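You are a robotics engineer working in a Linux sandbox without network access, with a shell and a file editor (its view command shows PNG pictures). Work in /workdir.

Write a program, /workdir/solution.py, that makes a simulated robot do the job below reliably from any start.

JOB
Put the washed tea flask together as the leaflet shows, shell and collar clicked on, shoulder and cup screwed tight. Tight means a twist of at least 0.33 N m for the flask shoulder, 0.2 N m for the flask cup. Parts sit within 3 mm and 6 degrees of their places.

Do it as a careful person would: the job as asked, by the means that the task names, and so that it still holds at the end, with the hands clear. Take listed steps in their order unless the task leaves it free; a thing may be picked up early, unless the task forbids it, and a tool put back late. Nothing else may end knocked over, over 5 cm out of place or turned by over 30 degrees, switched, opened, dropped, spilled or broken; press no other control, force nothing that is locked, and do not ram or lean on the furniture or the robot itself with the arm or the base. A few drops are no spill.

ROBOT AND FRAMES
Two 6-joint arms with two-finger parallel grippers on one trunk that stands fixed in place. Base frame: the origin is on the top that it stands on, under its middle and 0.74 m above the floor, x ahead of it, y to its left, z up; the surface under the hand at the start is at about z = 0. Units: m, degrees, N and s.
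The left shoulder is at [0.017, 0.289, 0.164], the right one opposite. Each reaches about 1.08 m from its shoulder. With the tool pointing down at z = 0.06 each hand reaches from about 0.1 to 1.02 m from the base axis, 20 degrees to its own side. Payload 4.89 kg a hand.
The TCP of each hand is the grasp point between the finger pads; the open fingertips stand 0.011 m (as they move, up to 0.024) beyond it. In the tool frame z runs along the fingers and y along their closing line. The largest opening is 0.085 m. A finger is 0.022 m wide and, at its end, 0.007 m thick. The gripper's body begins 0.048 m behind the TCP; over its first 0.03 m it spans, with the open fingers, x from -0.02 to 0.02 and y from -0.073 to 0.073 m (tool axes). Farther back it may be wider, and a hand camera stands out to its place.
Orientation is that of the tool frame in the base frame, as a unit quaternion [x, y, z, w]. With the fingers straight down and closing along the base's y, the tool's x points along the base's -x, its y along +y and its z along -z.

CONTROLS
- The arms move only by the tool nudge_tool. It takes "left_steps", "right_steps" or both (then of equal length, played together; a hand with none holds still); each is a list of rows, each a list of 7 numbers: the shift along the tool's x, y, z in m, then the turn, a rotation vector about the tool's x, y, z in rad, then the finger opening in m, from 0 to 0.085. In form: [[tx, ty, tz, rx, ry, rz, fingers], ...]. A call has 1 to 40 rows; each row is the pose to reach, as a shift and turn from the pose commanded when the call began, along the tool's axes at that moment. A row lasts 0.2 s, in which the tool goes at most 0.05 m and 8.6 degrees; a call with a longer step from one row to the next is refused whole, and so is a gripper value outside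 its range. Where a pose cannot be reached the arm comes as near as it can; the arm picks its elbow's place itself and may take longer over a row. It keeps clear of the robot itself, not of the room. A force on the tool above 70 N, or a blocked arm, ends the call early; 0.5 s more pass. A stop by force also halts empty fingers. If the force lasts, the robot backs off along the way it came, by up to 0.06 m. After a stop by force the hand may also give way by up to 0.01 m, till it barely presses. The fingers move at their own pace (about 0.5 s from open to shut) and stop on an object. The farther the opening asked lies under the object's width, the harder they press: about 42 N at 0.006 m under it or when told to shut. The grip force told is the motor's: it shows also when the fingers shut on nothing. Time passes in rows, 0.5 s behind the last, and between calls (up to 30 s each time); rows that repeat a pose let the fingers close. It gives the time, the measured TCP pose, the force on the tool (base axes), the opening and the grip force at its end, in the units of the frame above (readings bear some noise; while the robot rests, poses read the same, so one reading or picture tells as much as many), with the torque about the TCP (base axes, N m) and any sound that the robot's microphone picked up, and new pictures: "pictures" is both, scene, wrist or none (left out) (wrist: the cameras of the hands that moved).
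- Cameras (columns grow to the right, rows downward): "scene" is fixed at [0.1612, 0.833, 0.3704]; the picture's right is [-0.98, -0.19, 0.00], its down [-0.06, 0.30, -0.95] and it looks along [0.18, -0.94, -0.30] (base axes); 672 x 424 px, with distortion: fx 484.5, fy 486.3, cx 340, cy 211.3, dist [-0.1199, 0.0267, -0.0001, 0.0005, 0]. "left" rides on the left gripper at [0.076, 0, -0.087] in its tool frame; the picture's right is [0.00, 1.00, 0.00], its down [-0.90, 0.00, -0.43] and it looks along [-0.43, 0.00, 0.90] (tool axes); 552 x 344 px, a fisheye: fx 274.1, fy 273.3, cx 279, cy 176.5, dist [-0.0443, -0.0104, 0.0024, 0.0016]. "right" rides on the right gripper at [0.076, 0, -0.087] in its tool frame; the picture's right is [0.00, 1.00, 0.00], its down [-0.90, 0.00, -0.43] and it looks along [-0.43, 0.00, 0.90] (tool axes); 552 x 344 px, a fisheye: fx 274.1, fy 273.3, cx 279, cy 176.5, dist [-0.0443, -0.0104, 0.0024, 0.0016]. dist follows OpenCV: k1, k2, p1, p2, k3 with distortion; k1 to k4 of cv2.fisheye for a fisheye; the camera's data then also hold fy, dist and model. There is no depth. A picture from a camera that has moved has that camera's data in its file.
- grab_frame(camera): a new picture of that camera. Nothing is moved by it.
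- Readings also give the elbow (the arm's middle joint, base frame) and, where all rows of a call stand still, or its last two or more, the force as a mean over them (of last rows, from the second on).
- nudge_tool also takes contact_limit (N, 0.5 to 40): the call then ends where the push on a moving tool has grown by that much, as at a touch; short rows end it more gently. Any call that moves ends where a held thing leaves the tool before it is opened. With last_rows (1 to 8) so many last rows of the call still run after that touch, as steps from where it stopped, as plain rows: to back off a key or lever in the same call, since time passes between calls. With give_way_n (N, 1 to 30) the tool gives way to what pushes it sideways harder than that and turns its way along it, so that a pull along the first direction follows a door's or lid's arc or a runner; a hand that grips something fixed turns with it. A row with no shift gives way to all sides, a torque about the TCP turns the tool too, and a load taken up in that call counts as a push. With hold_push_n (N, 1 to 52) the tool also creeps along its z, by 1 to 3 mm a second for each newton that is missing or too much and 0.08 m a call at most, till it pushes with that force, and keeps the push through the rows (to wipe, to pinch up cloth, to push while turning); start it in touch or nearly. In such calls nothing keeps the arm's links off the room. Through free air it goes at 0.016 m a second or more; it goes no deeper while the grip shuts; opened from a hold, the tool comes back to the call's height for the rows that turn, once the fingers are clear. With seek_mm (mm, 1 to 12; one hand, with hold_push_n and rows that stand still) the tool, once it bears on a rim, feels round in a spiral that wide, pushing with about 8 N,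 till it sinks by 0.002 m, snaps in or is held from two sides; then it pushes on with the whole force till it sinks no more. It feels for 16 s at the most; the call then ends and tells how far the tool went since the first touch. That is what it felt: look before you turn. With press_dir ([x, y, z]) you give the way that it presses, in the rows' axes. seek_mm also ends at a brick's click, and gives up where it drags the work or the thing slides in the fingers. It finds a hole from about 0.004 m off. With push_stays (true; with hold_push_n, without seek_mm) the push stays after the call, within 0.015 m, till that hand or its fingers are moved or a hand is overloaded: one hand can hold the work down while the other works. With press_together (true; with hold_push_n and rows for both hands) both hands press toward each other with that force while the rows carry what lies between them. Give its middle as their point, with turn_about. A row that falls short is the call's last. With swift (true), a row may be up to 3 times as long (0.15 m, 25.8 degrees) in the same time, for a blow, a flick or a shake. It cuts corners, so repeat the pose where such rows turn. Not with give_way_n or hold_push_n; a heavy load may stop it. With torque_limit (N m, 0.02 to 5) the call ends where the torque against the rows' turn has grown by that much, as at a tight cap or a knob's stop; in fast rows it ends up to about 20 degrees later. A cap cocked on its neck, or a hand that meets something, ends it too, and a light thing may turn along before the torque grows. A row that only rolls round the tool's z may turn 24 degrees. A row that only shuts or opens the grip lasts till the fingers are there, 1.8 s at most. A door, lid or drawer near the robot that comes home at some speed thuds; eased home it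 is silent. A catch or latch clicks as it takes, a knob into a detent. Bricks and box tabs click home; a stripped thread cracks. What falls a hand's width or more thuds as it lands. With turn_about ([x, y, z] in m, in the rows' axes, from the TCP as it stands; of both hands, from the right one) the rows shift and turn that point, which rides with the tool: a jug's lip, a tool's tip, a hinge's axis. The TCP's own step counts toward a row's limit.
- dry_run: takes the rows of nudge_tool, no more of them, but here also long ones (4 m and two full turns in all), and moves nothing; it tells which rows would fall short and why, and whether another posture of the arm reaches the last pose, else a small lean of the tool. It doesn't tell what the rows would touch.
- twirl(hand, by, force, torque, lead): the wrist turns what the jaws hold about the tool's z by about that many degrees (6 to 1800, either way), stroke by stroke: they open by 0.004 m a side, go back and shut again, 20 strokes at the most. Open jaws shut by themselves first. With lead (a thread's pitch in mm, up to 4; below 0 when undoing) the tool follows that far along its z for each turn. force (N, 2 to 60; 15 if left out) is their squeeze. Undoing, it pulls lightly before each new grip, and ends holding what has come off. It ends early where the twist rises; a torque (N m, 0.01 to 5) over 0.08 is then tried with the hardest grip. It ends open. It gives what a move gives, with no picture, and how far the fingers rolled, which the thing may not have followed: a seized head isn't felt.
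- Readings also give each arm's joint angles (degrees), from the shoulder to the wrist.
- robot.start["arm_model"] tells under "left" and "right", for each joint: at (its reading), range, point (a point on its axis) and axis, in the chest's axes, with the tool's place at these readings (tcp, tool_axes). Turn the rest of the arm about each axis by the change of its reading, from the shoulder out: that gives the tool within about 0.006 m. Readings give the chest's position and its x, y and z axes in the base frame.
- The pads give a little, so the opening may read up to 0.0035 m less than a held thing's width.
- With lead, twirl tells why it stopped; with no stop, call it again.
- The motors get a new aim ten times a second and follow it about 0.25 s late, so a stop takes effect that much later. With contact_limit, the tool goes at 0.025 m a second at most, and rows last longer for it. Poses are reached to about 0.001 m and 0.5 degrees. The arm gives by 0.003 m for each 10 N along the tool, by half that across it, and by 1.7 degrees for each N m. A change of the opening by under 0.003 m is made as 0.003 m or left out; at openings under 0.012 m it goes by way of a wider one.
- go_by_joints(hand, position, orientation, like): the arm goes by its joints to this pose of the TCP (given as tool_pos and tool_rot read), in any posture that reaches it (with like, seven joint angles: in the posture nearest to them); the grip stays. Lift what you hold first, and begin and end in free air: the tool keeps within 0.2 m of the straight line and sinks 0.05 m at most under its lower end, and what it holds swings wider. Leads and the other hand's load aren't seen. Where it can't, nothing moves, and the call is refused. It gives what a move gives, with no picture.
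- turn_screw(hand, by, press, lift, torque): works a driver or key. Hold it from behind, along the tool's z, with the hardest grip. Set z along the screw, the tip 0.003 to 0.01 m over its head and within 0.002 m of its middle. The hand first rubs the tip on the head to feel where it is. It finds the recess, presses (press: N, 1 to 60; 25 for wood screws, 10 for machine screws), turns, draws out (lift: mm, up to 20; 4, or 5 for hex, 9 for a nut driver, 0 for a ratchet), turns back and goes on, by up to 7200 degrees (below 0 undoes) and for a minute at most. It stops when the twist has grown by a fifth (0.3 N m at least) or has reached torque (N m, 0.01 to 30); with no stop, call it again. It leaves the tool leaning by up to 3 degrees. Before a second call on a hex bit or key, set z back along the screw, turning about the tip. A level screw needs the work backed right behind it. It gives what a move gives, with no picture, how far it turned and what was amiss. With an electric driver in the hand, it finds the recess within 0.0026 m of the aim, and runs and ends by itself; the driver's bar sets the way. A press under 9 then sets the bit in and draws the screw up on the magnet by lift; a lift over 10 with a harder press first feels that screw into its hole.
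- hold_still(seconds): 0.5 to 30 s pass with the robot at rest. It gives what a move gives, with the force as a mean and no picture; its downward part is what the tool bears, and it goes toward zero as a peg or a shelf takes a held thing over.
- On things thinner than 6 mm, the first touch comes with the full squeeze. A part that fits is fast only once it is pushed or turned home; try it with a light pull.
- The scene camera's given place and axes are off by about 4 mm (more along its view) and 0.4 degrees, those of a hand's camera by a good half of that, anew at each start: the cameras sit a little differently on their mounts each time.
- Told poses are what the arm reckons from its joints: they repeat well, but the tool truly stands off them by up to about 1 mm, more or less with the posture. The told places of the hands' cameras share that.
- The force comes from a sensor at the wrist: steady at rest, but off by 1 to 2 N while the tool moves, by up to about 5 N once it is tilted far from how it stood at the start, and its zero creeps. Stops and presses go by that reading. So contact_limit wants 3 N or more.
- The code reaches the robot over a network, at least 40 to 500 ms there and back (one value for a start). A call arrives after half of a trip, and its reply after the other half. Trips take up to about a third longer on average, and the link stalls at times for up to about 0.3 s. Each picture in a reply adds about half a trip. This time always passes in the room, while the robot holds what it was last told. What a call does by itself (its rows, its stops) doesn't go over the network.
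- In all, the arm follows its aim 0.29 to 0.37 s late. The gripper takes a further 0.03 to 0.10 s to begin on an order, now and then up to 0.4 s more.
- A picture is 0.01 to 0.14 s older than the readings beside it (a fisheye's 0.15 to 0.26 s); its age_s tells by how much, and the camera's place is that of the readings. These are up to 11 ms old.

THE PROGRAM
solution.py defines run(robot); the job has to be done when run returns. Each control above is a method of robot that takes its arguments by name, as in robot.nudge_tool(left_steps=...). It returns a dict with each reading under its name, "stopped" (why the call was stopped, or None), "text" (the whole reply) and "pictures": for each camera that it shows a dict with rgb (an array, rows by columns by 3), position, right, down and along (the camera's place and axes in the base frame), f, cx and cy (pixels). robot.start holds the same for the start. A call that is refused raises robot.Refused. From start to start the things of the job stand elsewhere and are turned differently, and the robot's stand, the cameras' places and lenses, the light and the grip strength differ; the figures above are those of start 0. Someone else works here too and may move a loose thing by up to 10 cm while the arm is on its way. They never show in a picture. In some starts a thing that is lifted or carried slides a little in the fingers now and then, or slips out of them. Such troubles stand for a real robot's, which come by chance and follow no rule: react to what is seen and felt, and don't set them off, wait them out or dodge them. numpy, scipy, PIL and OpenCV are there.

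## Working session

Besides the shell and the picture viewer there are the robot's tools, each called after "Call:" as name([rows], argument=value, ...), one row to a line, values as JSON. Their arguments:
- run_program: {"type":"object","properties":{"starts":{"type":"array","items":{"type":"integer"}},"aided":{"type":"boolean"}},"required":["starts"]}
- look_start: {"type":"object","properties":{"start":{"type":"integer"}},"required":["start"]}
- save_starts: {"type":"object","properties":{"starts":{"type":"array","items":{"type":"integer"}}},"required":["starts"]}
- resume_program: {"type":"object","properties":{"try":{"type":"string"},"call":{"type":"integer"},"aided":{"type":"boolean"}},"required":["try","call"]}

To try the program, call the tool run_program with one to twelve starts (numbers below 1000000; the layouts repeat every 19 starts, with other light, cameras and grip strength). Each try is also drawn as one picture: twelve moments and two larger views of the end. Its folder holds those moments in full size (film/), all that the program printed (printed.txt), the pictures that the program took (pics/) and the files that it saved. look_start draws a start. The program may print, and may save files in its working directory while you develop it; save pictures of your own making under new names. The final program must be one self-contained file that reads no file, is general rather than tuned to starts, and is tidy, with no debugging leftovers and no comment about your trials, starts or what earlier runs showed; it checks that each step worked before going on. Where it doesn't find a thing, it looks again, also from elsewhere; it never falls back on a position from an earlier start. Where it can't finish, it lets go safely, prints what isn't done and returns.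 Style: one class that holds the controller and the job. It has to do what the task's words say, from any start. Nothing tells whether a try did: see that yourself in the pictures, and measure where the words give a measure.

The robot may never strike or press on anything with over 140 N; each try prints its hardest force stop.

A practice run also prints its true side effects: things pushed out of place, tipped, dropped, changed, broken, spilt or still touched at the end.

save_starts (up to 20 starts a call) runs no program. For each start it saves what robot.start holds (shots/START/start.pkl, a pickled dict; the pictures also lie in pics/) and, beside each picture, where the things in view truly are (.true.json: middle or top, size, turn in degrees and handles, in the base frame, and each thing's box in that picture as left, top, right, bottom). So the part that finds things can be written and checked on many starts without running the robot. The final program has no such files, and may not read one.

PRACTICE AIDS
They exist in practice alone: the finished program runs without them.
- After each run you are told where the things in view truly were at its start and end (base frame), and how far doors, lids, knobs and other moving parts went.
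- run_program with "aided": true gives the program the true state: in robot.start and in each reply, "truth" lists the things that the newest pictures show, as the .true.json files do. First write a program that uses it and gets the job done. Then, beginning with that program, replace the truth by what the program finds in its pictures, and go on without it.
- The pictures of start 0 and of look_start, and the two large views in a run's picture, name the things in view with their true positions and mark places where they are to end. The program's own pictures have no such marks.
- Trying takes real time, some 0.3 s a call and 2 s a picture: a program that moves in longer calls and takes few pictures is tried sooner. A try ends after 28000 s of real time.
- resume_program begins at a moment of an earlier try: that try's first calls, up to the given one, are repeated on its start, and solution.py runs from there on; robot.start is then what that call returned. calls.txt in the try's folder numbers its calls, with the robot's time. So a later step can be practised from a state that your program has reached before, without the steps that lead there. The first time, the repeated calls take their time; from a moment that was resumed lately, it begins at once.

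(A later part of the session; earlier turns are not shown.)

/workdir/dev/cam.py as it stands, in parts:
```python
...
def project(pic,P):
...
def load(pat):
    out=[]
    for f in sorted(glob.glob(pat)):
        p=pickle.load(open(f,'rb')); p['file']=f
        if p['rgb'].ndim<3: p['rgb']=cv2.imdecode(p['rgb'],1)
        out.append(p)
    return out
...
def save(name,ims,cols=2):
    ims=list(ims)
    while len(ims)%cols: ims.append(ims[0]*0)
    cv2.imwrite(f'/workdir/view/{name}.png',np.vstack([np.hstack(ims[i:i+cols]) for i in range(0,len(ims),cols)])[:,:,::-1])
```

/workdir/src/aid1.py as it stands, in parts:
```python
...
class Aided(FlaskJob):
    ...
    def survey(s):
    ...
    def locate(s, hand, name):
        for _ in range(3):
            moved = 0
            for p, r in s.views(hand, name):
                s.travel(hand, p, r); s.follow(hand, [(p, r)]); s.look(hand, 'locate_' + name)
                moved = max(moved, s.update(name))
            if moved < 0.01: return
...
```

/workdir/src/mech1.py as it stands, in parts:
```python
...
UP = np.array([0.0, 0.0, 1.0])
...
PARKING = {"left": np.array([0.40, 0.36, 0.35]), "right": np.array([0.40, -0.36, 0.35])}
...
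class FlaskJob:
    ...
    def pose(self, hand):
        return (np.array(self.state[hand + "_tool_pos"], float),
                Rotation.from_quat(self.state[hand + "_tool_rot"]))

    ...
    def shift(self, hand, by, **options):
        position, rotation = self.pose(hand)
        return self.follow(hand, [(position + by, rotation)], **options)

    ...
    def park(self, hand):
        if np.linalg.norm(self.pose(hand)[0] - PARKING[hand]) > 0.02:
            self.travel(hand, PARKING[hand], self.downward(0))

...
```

```bash
cd /workdir; cat runs/023_start5/printed.txt | cut -c1-200
```

```text
left axis 0
[[-0.1 -0.1 -0.1  1.4  1.3  1.3  1.3  1.3  1.3  0.   0.   0.   0.  -0.9 -0.9 -0.9 -2.2 -2.2 -2.2 -0.9 -0.9 -0.9 -0.9  0.1]
 [-0.3 -0.3 -0.3  0.2  0.2  0.2  0.2  0.2  0.2 -0.3 -0.3 -0.3 -0.3  0.3  0.3  0.3  0.   0.   0.   0.4  0.4  0.4  0.4 -0.1]
 [ 0.   0.   0.  -0.1 -0.1 -0.1 -0.1 -0.1 -0.1  0.   0.   0.   0.  -0.2 -0.3 -0.3 -0.2 -0.2 -0.2 -0.3 -0.3 -0.3 -0.3 -0.1]]
left axis 1
[[ 0.1 -0.6 -0.6 -0.6 -0.6  0.2  0.1 -0.6 -0.6 -0.6 -0.6  0.   0.   0.   0.  -0.5 -0.5  0.4  0.3  0.3 -0.7 -0.1 -0.1 -0.2]
 [-0.1  1.2  1.1  1.1  1.1  2.1  2.1  1.1  1.1  1.1  1.1 -0.3 -0.2 -0.2 -0.2 -0.9 -0.9 -1.5 -1.5 -1.5 -1.2 -0.3 -0.4 -0.4]
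 [ 0.  -0.1 -0.2 -0.2 -0.2 -0.2 -0.2 -0.3 -0.3 -0.3 -0.3 -0.3 -0.2 -0.2 -0.3 -0.5 -0.5 -0.5 -0.5 -0.5 -0.4 -0.4 -0.5 -0.5]]
left axis 2
[[-0.3 -0.3 -0.3 -0.2 -0.2 -0.2 -0.2 -0.2 -0.2 -0.2 -0.2 -0.2 -0.1 -0.1 -0.1 -0.1 -0.1 -0.1 -0.1 -0.1 -0.4 -0.3 -0.4 -0.3]
 [-0.2 -0.2 -0.2 -0.2 -0.2 -0.2 -0.2 -0.2 -0.2 -0.3 -0.3 -0.3 -0.2 -0.2 -0.2 -0.5 -0.5 -0.5 -0.5 -0.5 -0.3 -0.3 -0.3 -0.3]
 [ 0.7  0.6  0.6  1.7  1.6  1.6  1.6  1.6  1.6  0.5  0.5  0.5 -0.5 -0.5 -0.5 -1.5 -1.5 -1.5 -1.5 -1.5 -0.7 -0.7 -0.7 -0.7]]
repeat hold 0
[[-0.1  0.3  0.3  0.4  0.3  0.2]
 [-0.3  0.2  0.   0.   0.  -0.1]
 [-0.6 -0.2 -0.3 -0.4 -0.2  0.2]]
repeat hold 1
[[-0.1 -0.2 -0.2 -0.3  0.2  0. ]
 [-0.  -0.4 -0.1 -0.6 -0.5 -0.4]
 [ 0.1 -0.3  0.2  0.5 -0.1 -0.1]]
repeat hold 2
[[-0.1  0.1  0.  -0.2  0.2 -0.2]
 [-0.5 -0.4 -0.3 -0.5 -0.5 -0.2]
 [-0.3  0.3 -0.3  0.2 -0.3  0.4]]
repeat hold 4
[[-0.1 -0.1 -0.1  0.  -0.1 -0.1]
 [-0.2 -0.3 -0.6 -0.6 -0.3 -0.4]
 [-0.3  0.4 -0.3  0.   0.2  0.2]]
right axis 0
[[-0.1  0.3  1.4  1.3  1.3  1.3  1.3  1.3  1.3  1.3  0.3 -0.1 -0.1 -0.8 -0.8 -0.8 -0.8 -2.6 -0.9 -1.  -1.  -1.  -0.3 -0.3]
 [-0.4  0.4  0.   0.1  0.1  0.1  0.   0.   0.1  0.1  0.7 -0.6 -0.5  0.   0.   0.   0.  -0.3  0.1  0.1  0.1  0.1 -0.5 -0.5]
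 [ 0.5  0.4  0.4  0.4  0.4  0.4  0.4  0.4  0.4  0.4  0.1  0.2  0.2  0.3  0.4  0.4  0.4  0.3  0.   0.   0.   0.   0.3  0.4]]
right axis 1
[[ 0.1  0.1  0.1  0.1 -0.1 -0.1 -0.1 -0.1 -0.5 -0.5  0.3  0.   0.   0.   0.  -0.5 -0.5  0.4  0.4  0.4 -0.3 -0.3 -0.3 -0.3]
 [ 0.6  0.6  0.6  0.5  1.8  1.8  1.8  1.8  0.9  0.9  0.5 -0.6 -0.5 -0.5 -0.5 -1.2 -1.2 -1.5 -1.5 -1.5 -0.3 -0.3 -0.3 -0.3]
 [ 0.1  0.1  0.1  0.1  0.1  0.2  0.1  0.2  0.   0.  -0.2  0.   0.   0.   0.  -0.3 -0.3 -0.1 -0.1 -0.1  0.   0.   0.   0. ]]
right axis 2
[[-0.3 -0.3 -0.3 -0.1 -0.1 -0.1 -0.1 -0.1 -0.1  0.   0.   0.  -0.1 -0.1 -0.1 -0.1 -0.3 -0.3 -0.3 -0.3 -0.5 -0.4 -0.5 -0.4]
 [-0.4 -0.4 -0.4 -0.4 -0.4 -0.4 -0.4 -0.4 -0.4 -0.5 -0.5 -0.5 -0.5 -0.5 -0.5 -0.5 -0.6 -0.6 -0.6 -0.6 -0.3 -0.3 -0.3 -0.5]
 [ 0.9  0.9  0.9  1.7  1.6  1.7  1.7  1.7  1.6  1.   1.   1.  -0.2 -0.1 -0.1 -0.1 -1.4 -1.4 -1.4 -1.3 -0.2 -0.2 -0.2  0.4]]
repeat hold 0
[[-0.2  0.2  0.  -0.1  0.   0.1]
 [-0.1  0.2  0.1  0.3  0.1  0.5]
 [ 0.5  0.3  0.3  0.1  0.2  0.3]]
repeat hold 1
[[-0.2  0.1 -0.1  0.3  0.   0.2]
 [ 0.4  0.4  0.5  0.2  0.2  0.2]
 [-0.2  0.   0.6 -0.2  0.3  0.4]]
repeat hold 2
[[ 0.  -0.2 -0.1 -0.1 -0.2  0.1]
 [ 0.2  0.1  0.4  0.6  0.6  0.6]
 [ 0.5  0.5  0.2  0.6  0.   0.2]]
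repeat hold 4
[[-0.4 -0.3 -0.2 -0.3  0.4  0.2]
 [ 0.1  0.1  0.1  0.4  0.  -0. ]
 [ 0.8  0.2  0.3  0.4  0.6  0. ]]
```

```bash
cd /workdir; cat > dev/ex17.py <<'E'
def run(robot):
    s = Aided(robot)
    for hand in PARKING:
        s.shift(hand, max(0.35 - s.pose(hand)[0][2], 0.001) * UP)
    for hand in PARKING:
        s.park(hand)
    s.survey()
    for hand, names in (('left', ('foot', 'pad', 'liner', 'seal', 'strainer', 'cork')), ('right', ('foot', 'shell', 'shoulder', 'collar', 'cup'))):
        for n in names:
            s.locate(hand, n)
        s.park(hand)
E
cat src/mech1.py src/aid1.py dev/ex17.py > solution.py
```

```text
(no output)
```

Call:
run_program(starts=[100,101,102,103,104,105,106,107,108,109,110,111], aided=true)

```text
start 100: the program ran to its end; ended at 205 s after 125 calls; force stops 0; side effects: none; picture: runs/024_start100/film.png
truly, at the start (base frame, m): flask foot middle [0.371, 0.005, 0.01], turned -110.0 degrees; liner pad middle [0.344, 0.129, 0.014], turned -19.0 degrees; flask liner middle [0.514, 0.124, 0.097], turned -58.0 degrees; neck seal middle [0.365, 0.263, 0.01], turned 24.0 degrees; tea strainer middle [0.479, 0.278, 0.035], turned -45.0 degrees; flask cork middle [0.417, 0.379, 0.02], turned 39.0 degrees; flask shell middle [0.442, -0.2, 0.072], turned -56.0 degrees; flask shoulder middle [0.277, -0.159, 0.039], turned -92.0 degrees; pouring collar middle [0.257, -0.273, 0.012], turned -92.0 degrees; flask cup middle [0.384, -0.353, 0.039], turned 104.0 degrees; grey draining tray middle [0.359, -0.248, 0.006], turned -92.0 degrees; tea flask leaflet middle [0.68, -0.008, 0.133], turned -89.0 degrees; grey draining tray middle [0.392, 0.254, 0.007], turned -90.0 degrees
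truly, at the end (base frame, m): flask foot middle [0.371, 0.005, 0.01], turned -110.0 degrees; liner pad middle [0.344, 0.129, 0.014], turned -19.0 degrees; flask liner middle [0.514, 0.124, 0.097], turned -58.0 degrees; neck seal middle [0.365, 0.263, 0.01], turned 24.0 degrees; tea strainer middle [0.479, 0.278, 0.035], turned -45.0 degrees; flask cork middle [0.417, 0.379, 0.02], turned 39.0 degrees; flask shell middle [0.442, -0.2, 0.072], turned -56.0 degrees; flask shoulder middle [0.277, -0.159, 0.039], turned -92.0 degrees; pouring collar middle [0.257, -0.273, 0.012], turned -92.0 degrees; flask cup middle [0.384, -0.353, 0.039], turned 104.0 degrees; grey draining tray middle [0.392, 0.254, 0.007], turned -90.0 degrees; grey draining tray middle [0.359, -0.248, 0.006], turned -92.0 degrees

start 101: the program ran to its end; ended at 216 s after 126 calls; force stops 0; side effects: none; picture: runs/024_start101/film.png
truly, at the start (base frame, m): flask foot middle [0.336, 0.054, 0.01], turned -90.0 degrees; liner pad middle [0.325, 0.189, 0.014], turned -40.0 degrees; flask liner middle [0.472, 0.06, 0.093], turned -87.0 degrees; neck seal middle [0.474, 0.44, 0.01], turned 173.0 degrees; tea strainer middle [0.294, 0.448, 0.035], turned -26.0 degrees; flask cork middle [0.367, 0.309, 0.02], turned -42.0 degrees; flask shell middle [0.462, -0.106, 0.072], turned -136.0 degrees; flask shoulder middle [0.315, -0.09, 0.039], turned -90.0 degrees; pouring collar middle [0.3, -0.205, 0.012], turned -90.0 degrees; flask cup middle [0.431, -0.298, 0.039], turned 121.0 degrees; tea flask leaflet middle [0.685, 0.07, 0.133], turned -90.0 degrees; grey draining tray middle [0.4, -0.175, 0.006], turned -90.0 degrees; grey draining tray middle [0.394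, 0.311, 0.007], turned -89.0 degrees
truly, at the end (base frame, m): flask foot middle [0.336, 0.054, 0.01], turned -90.0 degrees; liner pad middle [0.325, 0.189, 0.014], turned -40.0 degrees; flask liner middle [0.472, 0.06, 0.093], turned -87.0 degrees; neck seal middle [0.474, 0.44, 0.01], turned 173.0 degrees; tea strainer middle [0.294, 0.448, 0.035], turned -26.0 degrees; flask cork middle [0.367, 0.309, 0.02], turned -42.0 degrees; flask shell middle [0.462, -0.106, 0.072], turned -136.0 degrees; flask shoulder middle [0.315, -0.09, 0.039], turned -90.0 degrees; pouring collar middle [0.3, -0.205, 0.012], turned -90.0 degrees; flask cup middle [0.431, -0.298, 0.039], turned 121.0 degrees; grey draining tray middle [0.394, 0.311, 0.007], turned -89.0 degrees; grey draining tray middle [0.4, -0.175, 0.006], turned -90.0 degrees

start 102: the program ran to its end; ended at 207 s after 125 calls; force stops 0; side effects: none; picture: runs/024_start102/film.png
truly, at the start (base frame, m): flask foot middle [0.354, -0.024, 0.01], turned -92.0 degrees; liner pad middle [0.27, 0.11, 0.014], turned -79.0 degrees; flask liner middle [0.503, -0.041, 0.093], turned 113.0 degrees; neck seal middle [0.366, 0.346, 0.01], turned -83.0 degrees; tea strainer middle [0.445, 0.338, 0.035], turned 26.0 degrees; flask cork middle [0.323, 0.232, 0.02], turned -42.0 degrees; flask shell middle [0.434, -0.25, 0.072], turned -99.0 degrees; flask shoulder middle [0.305, -0.199, 0.039], turned -99.0 degrees; pouring collar middle [0.273, -0.31, 0.012], turned -99.0 degrees; flask cup middle [0.441, -0.408, 0.039], turned 70.0 degrees; tea flask leaflet middle [0.69, -0.037, 0.133], turned -90.0 degrees; grey draining tray middle [0.4, 0.215, 0.007], turned -90.0 degrees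; grey draining tray middle [0.377, -0.296, 0.006], turned -99.0 degrees
truly, at the end (base frame, m): flask foot middle [0.354, -0.024, 0.01], turned -92.0 degrees; liner pad middle [0.27, 0.11, 0.014], turned -79.0 degrees; flask liner middle [0.503, -0.041, 0.093], turned 113.0 degrees; neck seal middle [0.366, 0.346, 0.01], turned -83.0 degrees; tea strainer middle [0.445, 0.338, 0.035], turned 26.0 degrees; flask cork middle [0.323, 0.232, 0.02], turned -42.0 degrees; flask shell middle [0.434, -0.25, 0.072], turned -99.0 degrees; flask shoulder middle [0.305, -0.199, 0.039], turned -99.0 degrees; pouring collar middle [0.273, -0.31, 0.012], turned -99.0 degrees; flask cup middle [0.441, -0.408, 0.039], turned 70.0 degrees; grey draining tray middle [0.377, -0.296, 0.006], turned -99.0 degrees; grey draining tray middle [0.4, 0.215, 0.007], turned -90.0 degrees; purple towel middle [0.345, 0.638, 0.015], its own corners [[0.396, 0.599, 0.001], [0.368, 0.691, 0.001], [0.264, 0.729, 0.002], [0.306, 0.482, 0.012]], 44% lying open

start 103: the program ran to its end; ended at 227 s after 126 calls; force stops 0; side effects: none; picture: runs/024_start103/film.png
truly, at the start (base frame, m): flask foot middle [0.34, -0.083, 0.01], turned -88.0 degrees; liner pad middle [0.314, 0.036, 0.014], turned 26.0 degrees; flask liner middle [0.415, 0.13, 0.097], turned 125.0 degrees; neck seal middle [0.314, 0.139, 0.01], turned 81.0 degrees; tea strainer middle [0.472, 0.234, 0.035], turned 158.0 degrees; flask cork middle [0.412, 0.257, 0.02], turned -106.0 degrees; flask shell middle [0.432, -0.276, 0.072], turned -87.0 degrees; flask shoulder middle [0.295, -0.253, 0.039], turned -87.0 degrees; pouring collar middle [0.287, -0.368, 0.012], turned -87.0 degrees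; flask cup middle [0.397, -0.402, 0.039], turned -48.0 degrees; tea flask leaflet middle [0.693, -0.076, 0.133], turned -91.0 degrees; grey draining tray middle [0.385, -0.332, 0.006], turned -87.0 degrees; grey draining tray middle [0.4, 0.165, 0.007], turned -90.0 degrees
truly, at the end (base frame, m): flask foot middle [0.34, -0.083, 0.01], turned -88.0 degrees; liner pad middle [0.314, 0.036, 0.014], turned 26.0 degrees; flask liner middle [0.415, 0.13, 0.097], turned 125.0 degrees; neck seal middle [0.314, 0.139, 0.01], turned 81.0 degrees; tea strainer middle [0.472, 0.234, 0.035], turned 158.0 degrees; flask cork middle [0.412, 0.257, 0.02], turned -106.0 degrees; flask shell middle [0.432, -0.276, 0.072], turned -87.0 degrees; flask shoulder middle [0.295, -0.253, 0.039], turned -87.0 degrees; pouring collar middle [0.287, -0.368, 0.012], turned -87.0 degrees; flask cup middle [0.397, -0.402, 0.039], turned -48.0 degrees; grey draining tray middle [0.385, -0.332, 0.006], turned -87.0 degrees; grey draining tray middle [0.4, 0.165, 0.007], turned -90.0 degrees; purple towel middle [0.345, 0.588, 0.015], its own corners [[0.396, 0.549, 0.001], [0.367, 0.641, 0.001], [0.263, 0.679, 0.002], [0.306, 0.433, 0.012]], 44% lying open

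start 104: the program ran to its end; ended at 202 s after 124 calls; force stops 0; side effects: none; picture: runs/024_start104/film.png
truly, at the start (base frame, m): flask foot middle [0.301, 0.031, 0.01], turned -88.0 degrees; liner pad middle [0.34, 0.163, 0.014], turned -165.0 degrees; flask liner middle [0.435, -0.015, 0.093], turned 0.0 degrees; neck seal middle [0.301, 0.306, 0.01], turned -94.0 degrees; tea strainer middle [0.439, 0.25, 0.035], turned 89.0 degrees; flask cork middle [0.339, 0.379, 0.02], turned -99.0 degrees; flask shell middle [0.444, -0.165, 0.072], turned 70.0 degrees; flask shoulder middle [0.267, -0.173, 0.039], turned -90.0 degrees; pouring collar middle [0.252, -0.288, 0.012], turned -90.0 degrees; flask cup middle [0.406, -0.346, 0.039], turned -78.0 degrees; tea flask leaflet middle [0.688, 0.063, 0.133], turned -87.0 degrees; grey draining tray middle [0.39, 0.268, 0.007], turned -89.0 degrees; grey draining tray middle [0.352, -0.258, 0.006], turned -90.0 degrees
truly, at the end (base frame, m): flask foot middle [0.301, 0.031, 0.01], turned -88.0 degrees; liner pad middle [0.34, 0.163, 0.014], turned -165.0 degrees; flask liner middle [0.435, -0.015, 0.093], turned 0.0 degrees; neck seal middle [0.301, 0.306, 0.01], turned -94.0 degrees; tea strainer middle [0.439, 0.25, 0.035], turned 89.0 degrees; flask cork middle [0.339, 0.379, 0.02], turned -99.0 degrees; flask shell middle [0.444, -0.165, 0.072], turned 70.0 degrees; flask shoulder middle [0.267, -0.173, 0.039], turned -90.0 degrees; pouring collar middle [0.252, -0.288, 0.012], turned -90.0 degrees; flask cup middle [0.406, -0.346, 0.039], turned -78.0 degrees; grey draining tray middle [0.39, 0.268, 0.007], turned -89.0 degrees; grey draining tray middle [0.352,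 -0.258, 0.006], turned -90.0 degrees

start 105: the program ran to its end; ended at 201 s after 129 calls; force stops 0; side effects: none; picture: runs/024_start105/film.png
truly, at the start (base frame, m): flask foot middle [0.318, 0.003, 0.01], turned -79.0 degrees; liner pad middle [0.224, 0.175, 0.014], turned 175.0 degrees; flask liner middle [0.415, 0.144, 0.097], turned -125.0 degrees; neck seal middle [0.329, 0.246, 0.01], turned -52.0 degrees; tea strainer middle [0.369, 0.399, 0.035], turned -132.0 degrees; flask cork middle [0.253, 0.391, 0.02], turned 98.0 degrees; flask shell middle [0.385, -0.183, 0.072], turned 156.0 degrees; flask shoulder middle [0.221, -0.159, 0.039], turned -91.0 degrees; pouring collar middle [0.203, -0.274, 0.012], turned -91.0 degrees; flask cup middle [0.296, -0.354, 0.039], turned -179.0 degrees; tea flask leaflet middle [0.641, 0.003, 0.133], turned -88.0 degrees; grey draining tray middle [0.304, -0.246, 0.006], turned -91.0 degrees; grey draining tray middle [0.35, 0.265, 0.007], turned -90.0 degrees
truly, at the end (base frame, m): flask foot middle [0.318, 0.003, 0.01], turned -79.0 degrees; liner pad middle [0.224, 0.175, 0.014], turned 175.0 degrees; flask liner middle [0.415, 0.144, 0.097], turned -125.0 degrees; neck seal middle [0.329, 0.246, 0.01], turned -52.0 degrees; tea strainer middle [0.369, 0.399, 0.035], turned -132.0 degrees; flask cork middle [0.253, 0.391, 0.02], turned 98.0 degrees; flask shell middle [0.385, -0.183, 0.072], turned 156.0 degrees; flask shoulder middle [0.221, -0.159, 0.039], turned -91.0 degrees; pouring collar middle [0.203, -0.274, 0.012], turned -91.0 degrees; flask cup middle [0.296, -0.354, 0.039], turned -179.0 degrees; grey draining tray middle [0.35, 0.265, 0.007], turned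 -90.0 degrees; grey draining tray middle [0.304, -0.246, 0.006], turned -91.0 degrees

start 106: the program ran to its end; ended at 225 s after 133 calls; force stops 0; side effects: none; picture: runs/024_start106/film.png
truly, at the start (base frame, m): flask foot middle [0.297, -0.034, 0.01], turned -86.0 degrees; liner pad middle [0.261, 0.085, 0.014], turned 38.0 degrees; flask liner middle [0.47, -0.018, 0.093], turned -167.0 degrees; neck seal middle [0.26, 0.27, 0.01], turned 104.0 degrees; tea strainer middle [0.331, 0.278, 0.035], turned -12.0 degrees; flask cork middle [0.436, 0.22, 0.02], turned 138.0 degrees; flask shell middle [0.428, -0.163, 0.072], turned 98.0 degrees; flask shoulder middle [0.239, -0.206, 0.039], turned -86.0 degrees; pouring collar middle [0.232, -0.322, 0.012], turned -86.0 degrees; flask cup middle [0.357, -0.367, 0.039], turned -77.0 degrees; tea flask leaflet middle [0.644, -0.05, 0.133], turned -90.0 degrees; grey draining tray middle [0.338, 0.207, 0.007], turned -88.0 degrees; grey draining tray middle [0.33, -0.285, 0.006], turned -86.0 degrees
truly, at the end (base frame, m): flask foot middle [0.297, -0.034, 0.01], turned -86.0 degrees; liner pad middle [0.261, 0.085, 0.014], turned 38.0 degrees; flask liner middle [0.47, -0.018, 0.093], turned -167.0 degrees; neck seal middle [0.26, 0.27, 0.01], turned 104.0 degrees; tea strainer middle [0.331, 0.278, 0.035], turned -12.0 degrees; flask cork middle [0.436, 0.22, 0.02], turned 138.0 degrees; flask shell middle [0.428, -0.163, 0.072], turned 98.0 degrees; flask shoulder middle [0.239, -0.206, 0.039], turned -86.0 degrees; pouring collar middle [0.232, -0.322, 0.012], turned -86.0 degrees; flask cup middle [0.278, -0.385, 0.039], turned -77.0 degrees; grey draining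 tray middle [0.33, -0.285, 0.006], turned -86.0 degrees; grey draining tray middle [0.338, 0.207, 0.007], turned -88.0 degrees; purple towel middle [0.295, 0.638, 0.015], its own corners [[0.346, 0.599, 0.001], [0.317, 0.691, 0.001], [0.213, 0.729, 0.002], [0.255, 0.483, 0.012]], 44% lying open
[210.7] MOVED cup by 0.081

start 107: the program ran to its end; ended at 204 s after 125 calls; force stops 0; side effects: none; picture: runs/024_start107/film.png
truly, at the start (base frame, m): flask foot middle [0.36, -0.072, 0.01], turned -95.0 degrees; liner pad middle [0.289, 0.057, 0.014], turned -135.0 degrees; flask liner middle [0.504, -0.072, 0.093], turned -170.0 degrees; neck seal middle [0.342, 0.15, 0.01], turned -90.0 degrees; tea strainer middle [0.357, 0.24, 0.035], turned 35.0 degrees; flask cork middle [0.288, 0.24, 0.02], turned 149.0 degrees; flask shell middle [0.424, -0.287, 0.072], turned -98.0 degrees; flask shoulder middle [0.295, -0.238, 0.039], turned -98.0 degrees; pouring collar middle [0.264, -0.351, 0.012], turned -98.0 degrees; flask cup middle [0.38, -0.45, 0.039], turned 63.0 degrees; tea flask leaflet middle [0.685, -0.08, 0.133], turned -90.0 degrees; grey draining tray middle [0.4, 0.165, 0.007], turned -90.0 degrees; grey draining tray middle [0.368, -0.334, 0.006], turned -98.0 degrees
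truly, at the end (base frame, m): flask foot middle [0.36, -0.072, 0.01], turned -95.0 degrees; liner pad middle [0.289, 0.057, 0.014], turned -135.0 degrees; flask liner middle [0.504, -0.072, 0.093], turned -170.0 degrees; neck seal middle [0.342, 0.15, 0.01], turned -90.0 degrees; tea strainer middle [0.357, 0.24, 0.035], turned 35.0 degrees; flask cork middle [0.288, 0.24, 0.02], turned 149.0 degrees; flask shell middle [0.424, -0.287, 0.072], turned -98.0 degrees; flask shoulder middle [0.29, -0.268, 0.039], turned -98.0 degrees; pouring collar middle [0.264, -0.351, 0.012], turned -98.0 degrees; flask cup middle [0.38, -0.45, 0.039], turned 63.0 degrees; grey draining tray middle [0.368, -0.334, 0.006], turned -98.0 degrees; grey draining tray middle [0.4, 0.165, 0.007], turned -90.0 degrees; purple towel middle [0.345, 0.588, 0.015], its own corners [[0.396, 0.549, 0.001], [0.367, 0.641, 0.001], [0.263, 0.679, 0.002], [0.306, 0.433, 0.012]], 44% lying open

start 108: the program ran to its end; ended at 247 s after 124 calls; force stops 0; side effects: none; picture: runs/024_start108/film.png
truly, at the start (base frame, m): flask foot middle [0.295, 0.02, 0.01], turned -90.0 degrees; liner pad middle [0.26, 0.165, 0.014], turned -90.0 degrees; flask liner middle [0.35, 0.146, 0.097], turned -109.0 degrees; neck seal middle [0.378, 0.342, 0.01], turned 112.0 degrees; tea strainer middle [0.296, 0.33, 0.035], turned 25.0 degrees; flask cork middle [0.341, 0.27, 0.02], turned 1.0 degrees; flask shell middle [0.4, -0.171, 0.072], turned -90.0 degrees; flask shoulder middle [0.265, -0.14, 0.039], turned -90.0 degrees; pouring collar middle [0.25, -0.255, 0.012], turned -90.0 degrees; flask cup middle [0.325, -0.347, 0.039], turned -112.0 degrees; grey draining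 tray middle [0.35, 0.265, 0.007], turned -90.0 degrees; tea flask leaflet middle [0.647, 0.019, 0.133], turned -89.0 degrees; grey draining tray middle [0.35, -0.225, 0.006], turned -90.0 degrees
truly, at the end (base frame, m): flask foot middle [0.295, 0.02, 0.01], turned -90.0 degrees; liner pad middle [0.26, 0.165, 0.014], turned -90.0 degrees; flask liner middle [0.35, 0.146, 0.097], turned -109.0 degrees; neck seal middle [0.378, 0.342, 0.01], turned 112.0 degrees; tea strainer middle [0.296, 0.33, 0.035], turned 25.0 degrees; flask cork middle [0.341, 0.27, 0.02], turned 1.0 degrees; flask shell middle [0.4, -0.171, 0.072], turned -90.0 degrees; flask shoulder middle [0.265, -0.14, 0.039], turned -90.0 degrees; pouring collar middle [0.25, -0.255, 0.012], turned -90.0 degrees; flask cup middle [0.325, -0.347, 0.039], turned -112.0 degrees; grey draining tray middle [0.35, 0.265, 0.007], turned -90.0 degrees; grey draining tray middle [0.35, -0.225, 0.006], turned -90.0 degrees

start 109: the program ran to its end; ended at 202 s after 127 calls; force stops 0; side effects: none; picture: runs/024_start109/film.png
truly, at the start (base frame, m): flask foot middle [0.345, 0.063, 0.01], turned -64.0 degrees; liner pad middle [0.296, 0.223, 0.014], turned 47.0 degrees; flask liner middle [0.481, 0.196, 0.097], turned 163.0 degrees; neck seal middle [0.386, 0.331, 0.01], turned 66.0 degrees; tea strainer middle [0.439, 0.416, 0.035], turned -172.0 degrees; flask cork middle [0.302, 0.453, 0.02], turned -85.0 degrees; flask shell middle [0.406, -0.138, 0.072], turned 110.0 degrees; flask shoulder middle [0.27, -0.115, 0.039], turned -95.0 degrees; pouring collar middle [0.246, -0.228, 0.012], turned -95.0 degrees; flask cup middle [0.436, -0.293, 0.039], turned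 -95.0 degrees; grey draining tray middle [0.4, 0.315, 0.007], turned -90.0 degrees; tea flask leaflet middle [0.684, 0.068, 0.133], turned -91.0 degrees; grey draining tray middle [0.348, -0.207, 0.006], turned -95.0 degrees
truly, at the end (base frame, m): flask foot middle [0.345, 0.063, 0.01], turned -64.0 degrees; liner pad middle [0.296, 0.223, 0.014], turned 47.0 degrees; flask liner middle [0.481, 0.196, 0.097], turned 163.0 degrees; neck seal middle [0.386, 0.331, 0.01], turned 66.0 degrees; tea strainer middle [0.439, 0.416, 0.035], turned -172.0 degrees; flask cork middle [0.302, 0.453, 0.02], turned -85.0 degrees; flask shell middle [0.406, -0.138, 0.072], turned 110.0 degrees; flask shoulder middle [0.27, -0.115, 0.039], turned -95.0 degrees; pouring collar middle [0.246, -0.228, 0.012], turned -95.0 degrees; flask cup middle [0.436, -0.293, 0.039], turned -95.0 degrees; grey draining tray middle [0.4, 0.315, 0.007], turned -90.0 degrees; grey draining tray middle [0.348, -0.207, 0.006], turned -95.0 degrees

start 110: the program ran to its end; ended at 221 s after 126 calls; force stops 0; side effects: none; picture: runs/024_start110/film.png
truly, at the start (base frame, m): flask foot middle [0.304, -0.085, 0.01], turned 8.0 degrees; liner pad middle [0.31, 0.065, 0.014], turned -90.0 degrees; flask liner middle [0.409, 0.038, 0.097], turned -4.0 degrees; neck seal middle [0.394, 0.285, 0.01], turned 27.0 degrees; tea strainer middle [0.46, 0.256, 0.035], turned -23.0 degrees; flask cork middle [0.503, 0.182, 0.02], turned -58.0 degrees; flask shell middle [0.409, -0.312, 0.072], turned -91.0 degrees; flask shoulder middle [0.275, -0.279, 0.039], turned -91.0 degrees; pouring collar middle [0.258, -0.393, 0.012], turned -91.0 degrees; flask cup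 middle [0.373, -0.436, 0.039], turned 50.0 degrees; tea flask leaflet middle [0.686, -0.101, 0.133], turned -90.0 degrees; grey draining tray middle [0.358, -0.365, 0.006], turned -91.0 degrees; grey draining tray middle [0.4, 0.165, 0.007], turned -90.0 degrees
truly, at the end (base frame, m): flask foot middle [0.304, -0.085, 0.01], turned 8.0 degrees; liner pad middle [0.31, 0.065, 0.014], turned -90.0 degrees; flask liner middle [0.409, 0.038, 0.097], turned -4.0 degrees; neck seal middle [0.394, 0.285, 0.01], turned 27.0 degrees; tea strainer middle [0.46, 0.256, 0.035], turned -23.0 degrees; flask cork middle [0.503, 0.182, 0.02], turned -58.0 degrees; flask shell middle [0.409, -0.312, 0.072], turned -91.0 degrees; flask shoulder middle [0.275, -0.279, 0.039], turned -91.0 degrees; pouring collar middle [0.258, -0.393, 0.012], turned -91.0 degrees; flask cup middle [0.373, -0.436, 0.039], turned 50.0 degrees; grey draining tray middle [0.358, -0.365, 0.006], turned -91.0 degrees; grey draining tray middle [0.4, 0.165, 0.007], turned -90.0 degrees; purple towel middle [0.345, 0.588, 0.015], its own corners [[0.396, 0.549, 0.001], [0.368, 0.641, 0.001], [0.264, 0.679, 0.002], [0.306, 0.432, 0.012]], 44% lying open

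start 111: the program ran to its end; ended at 227 s after 124 calls; force stops 0; side effects: none; picture: runs/024_start111/film.png
truly, at the start (base frame, m): flask foot middle [0.361, 0.03, 0.01], turned -93.0 degrees; liner pad middle [0.272, 0.174, 0.014], turned -90.0 degrees; flask liner middle [0.489, 0.008, 0.093], turned 167.0 degrees; neck seal middle [0.306, 0.396, 0.01], turned 20.0 degrees; tea strainer middle [0.312, 0.254, 0.035], turned -136.0 degrees; flask cork middle [0.497, 0.254, 0.02], turned -8.0 degrees; flask shell middle [0.415, -0.181, 0.072], turned 142.0 degrees; flask shoulder middle [0.265, -0.145, 0.039], turned -96.0 degrees; pouring collar middle [0.238, -0.258, 0.012], turned -96.0 degrees; flask cup middle [0.408, -0.358, 0.039], turned -175.0 degrees; tea flask leaflet middle [0.686, 0.046, 0.133], turned -89.0 degrees; grey draining tray middle [0.341, -0.238, 0.006], turned -96.0 degrees; grey draining tray middle [0.4, 0.265, 0.007], turned -90.0 degrees
truly, at the end (base frame, m): flask foot middle [0.361, 0.03, 0.01], turned -93.0 degrees; liner pad middle [0.272, 0.174, 0.014], turned -90.0 degrees; flask liner middle [0.489, 0.008, 0.093], turned 167.0 degrees; neck seal middle [0.306, 0.396, 0.01], turned 20.0 degrees; tea strainer middle [0.312, 0.254, 0.035], turned -136.0 degrees; flask cork middle [0.497, 0.254, 0.02], turned -8.0 degrees; flask shell middle [0.415, -0.181, 0.072], turned 142.0 degrees; flask shoulder middle [0.265, -0.145, 0.039], turned -96.0 degrees; pouring collar middle [0.238, -0.258, 0.012], turned -96.0 degrees; flask cup middle [0.408, -0.358, 0.039], turned -175.0 degrees; grey draining tray middle [0.4, 0.265, 0.007], turned -90.0 degrees; grey draining tray middle [0.341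, -0.238, 0.006], turned -96.0 degrees
```

```bash
cd /workdir; for d in runs/0*_start1[01][0-9]; do echo $d; cat $d/printed.txt | cut -c1-200; done; df -h . | tail -1; du -sh runs
```

```text
runs/024_start100
runs/024_start101
runs/024_start102
runs/024_start103
runs/024_start104
runs/024_start105
runs/024_start106
[210.7] MOVED cup by 0.081
runs/024_start107
runs/024_start108
runs/024_start109
runs/024_start110
runs/024_start111
/dev/vda        252G  2.0G   80G   3% /
584M	runs
```

```bash
cd /workdir; python3 - <<'E'
import sys; sys.path.insert(0,'dev')
from cam import *
ims=[]
for s in range(100,112):
    P=load(f'runs/024_start{s}/shot_00[26]*.pkl')
    ims+= [cv2.resize(P[s%2]['rgb'],(442,275),interpolation=cv2.INTER_AREA)]
save('a',ims,3)
ims=[]
for n,size in (('liner',70),('strainer',50),('collar',70),('foot',85)):
  for s in range(100,112,2):
    p=load(f'runs/024_start{s}/shot_*locate_{n}.pkl')[s%4//2]
    t=[t for t in p['truth'] if t['name'].endswith(n)][0]
    u=project(p,[*t['centre'][:2],t['foot_top_z'][1]])
    k=110/size
    M=np.array([[k,0,110-k*u[0]],[0,k,110-k*u[1]]])
    ims.append(cv2.warpAffine(p['rgb'],M,(220,220),flags=cv2.INTER_CUBIC))
save('b',ims,6)
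E
```

```text
(no output)
```

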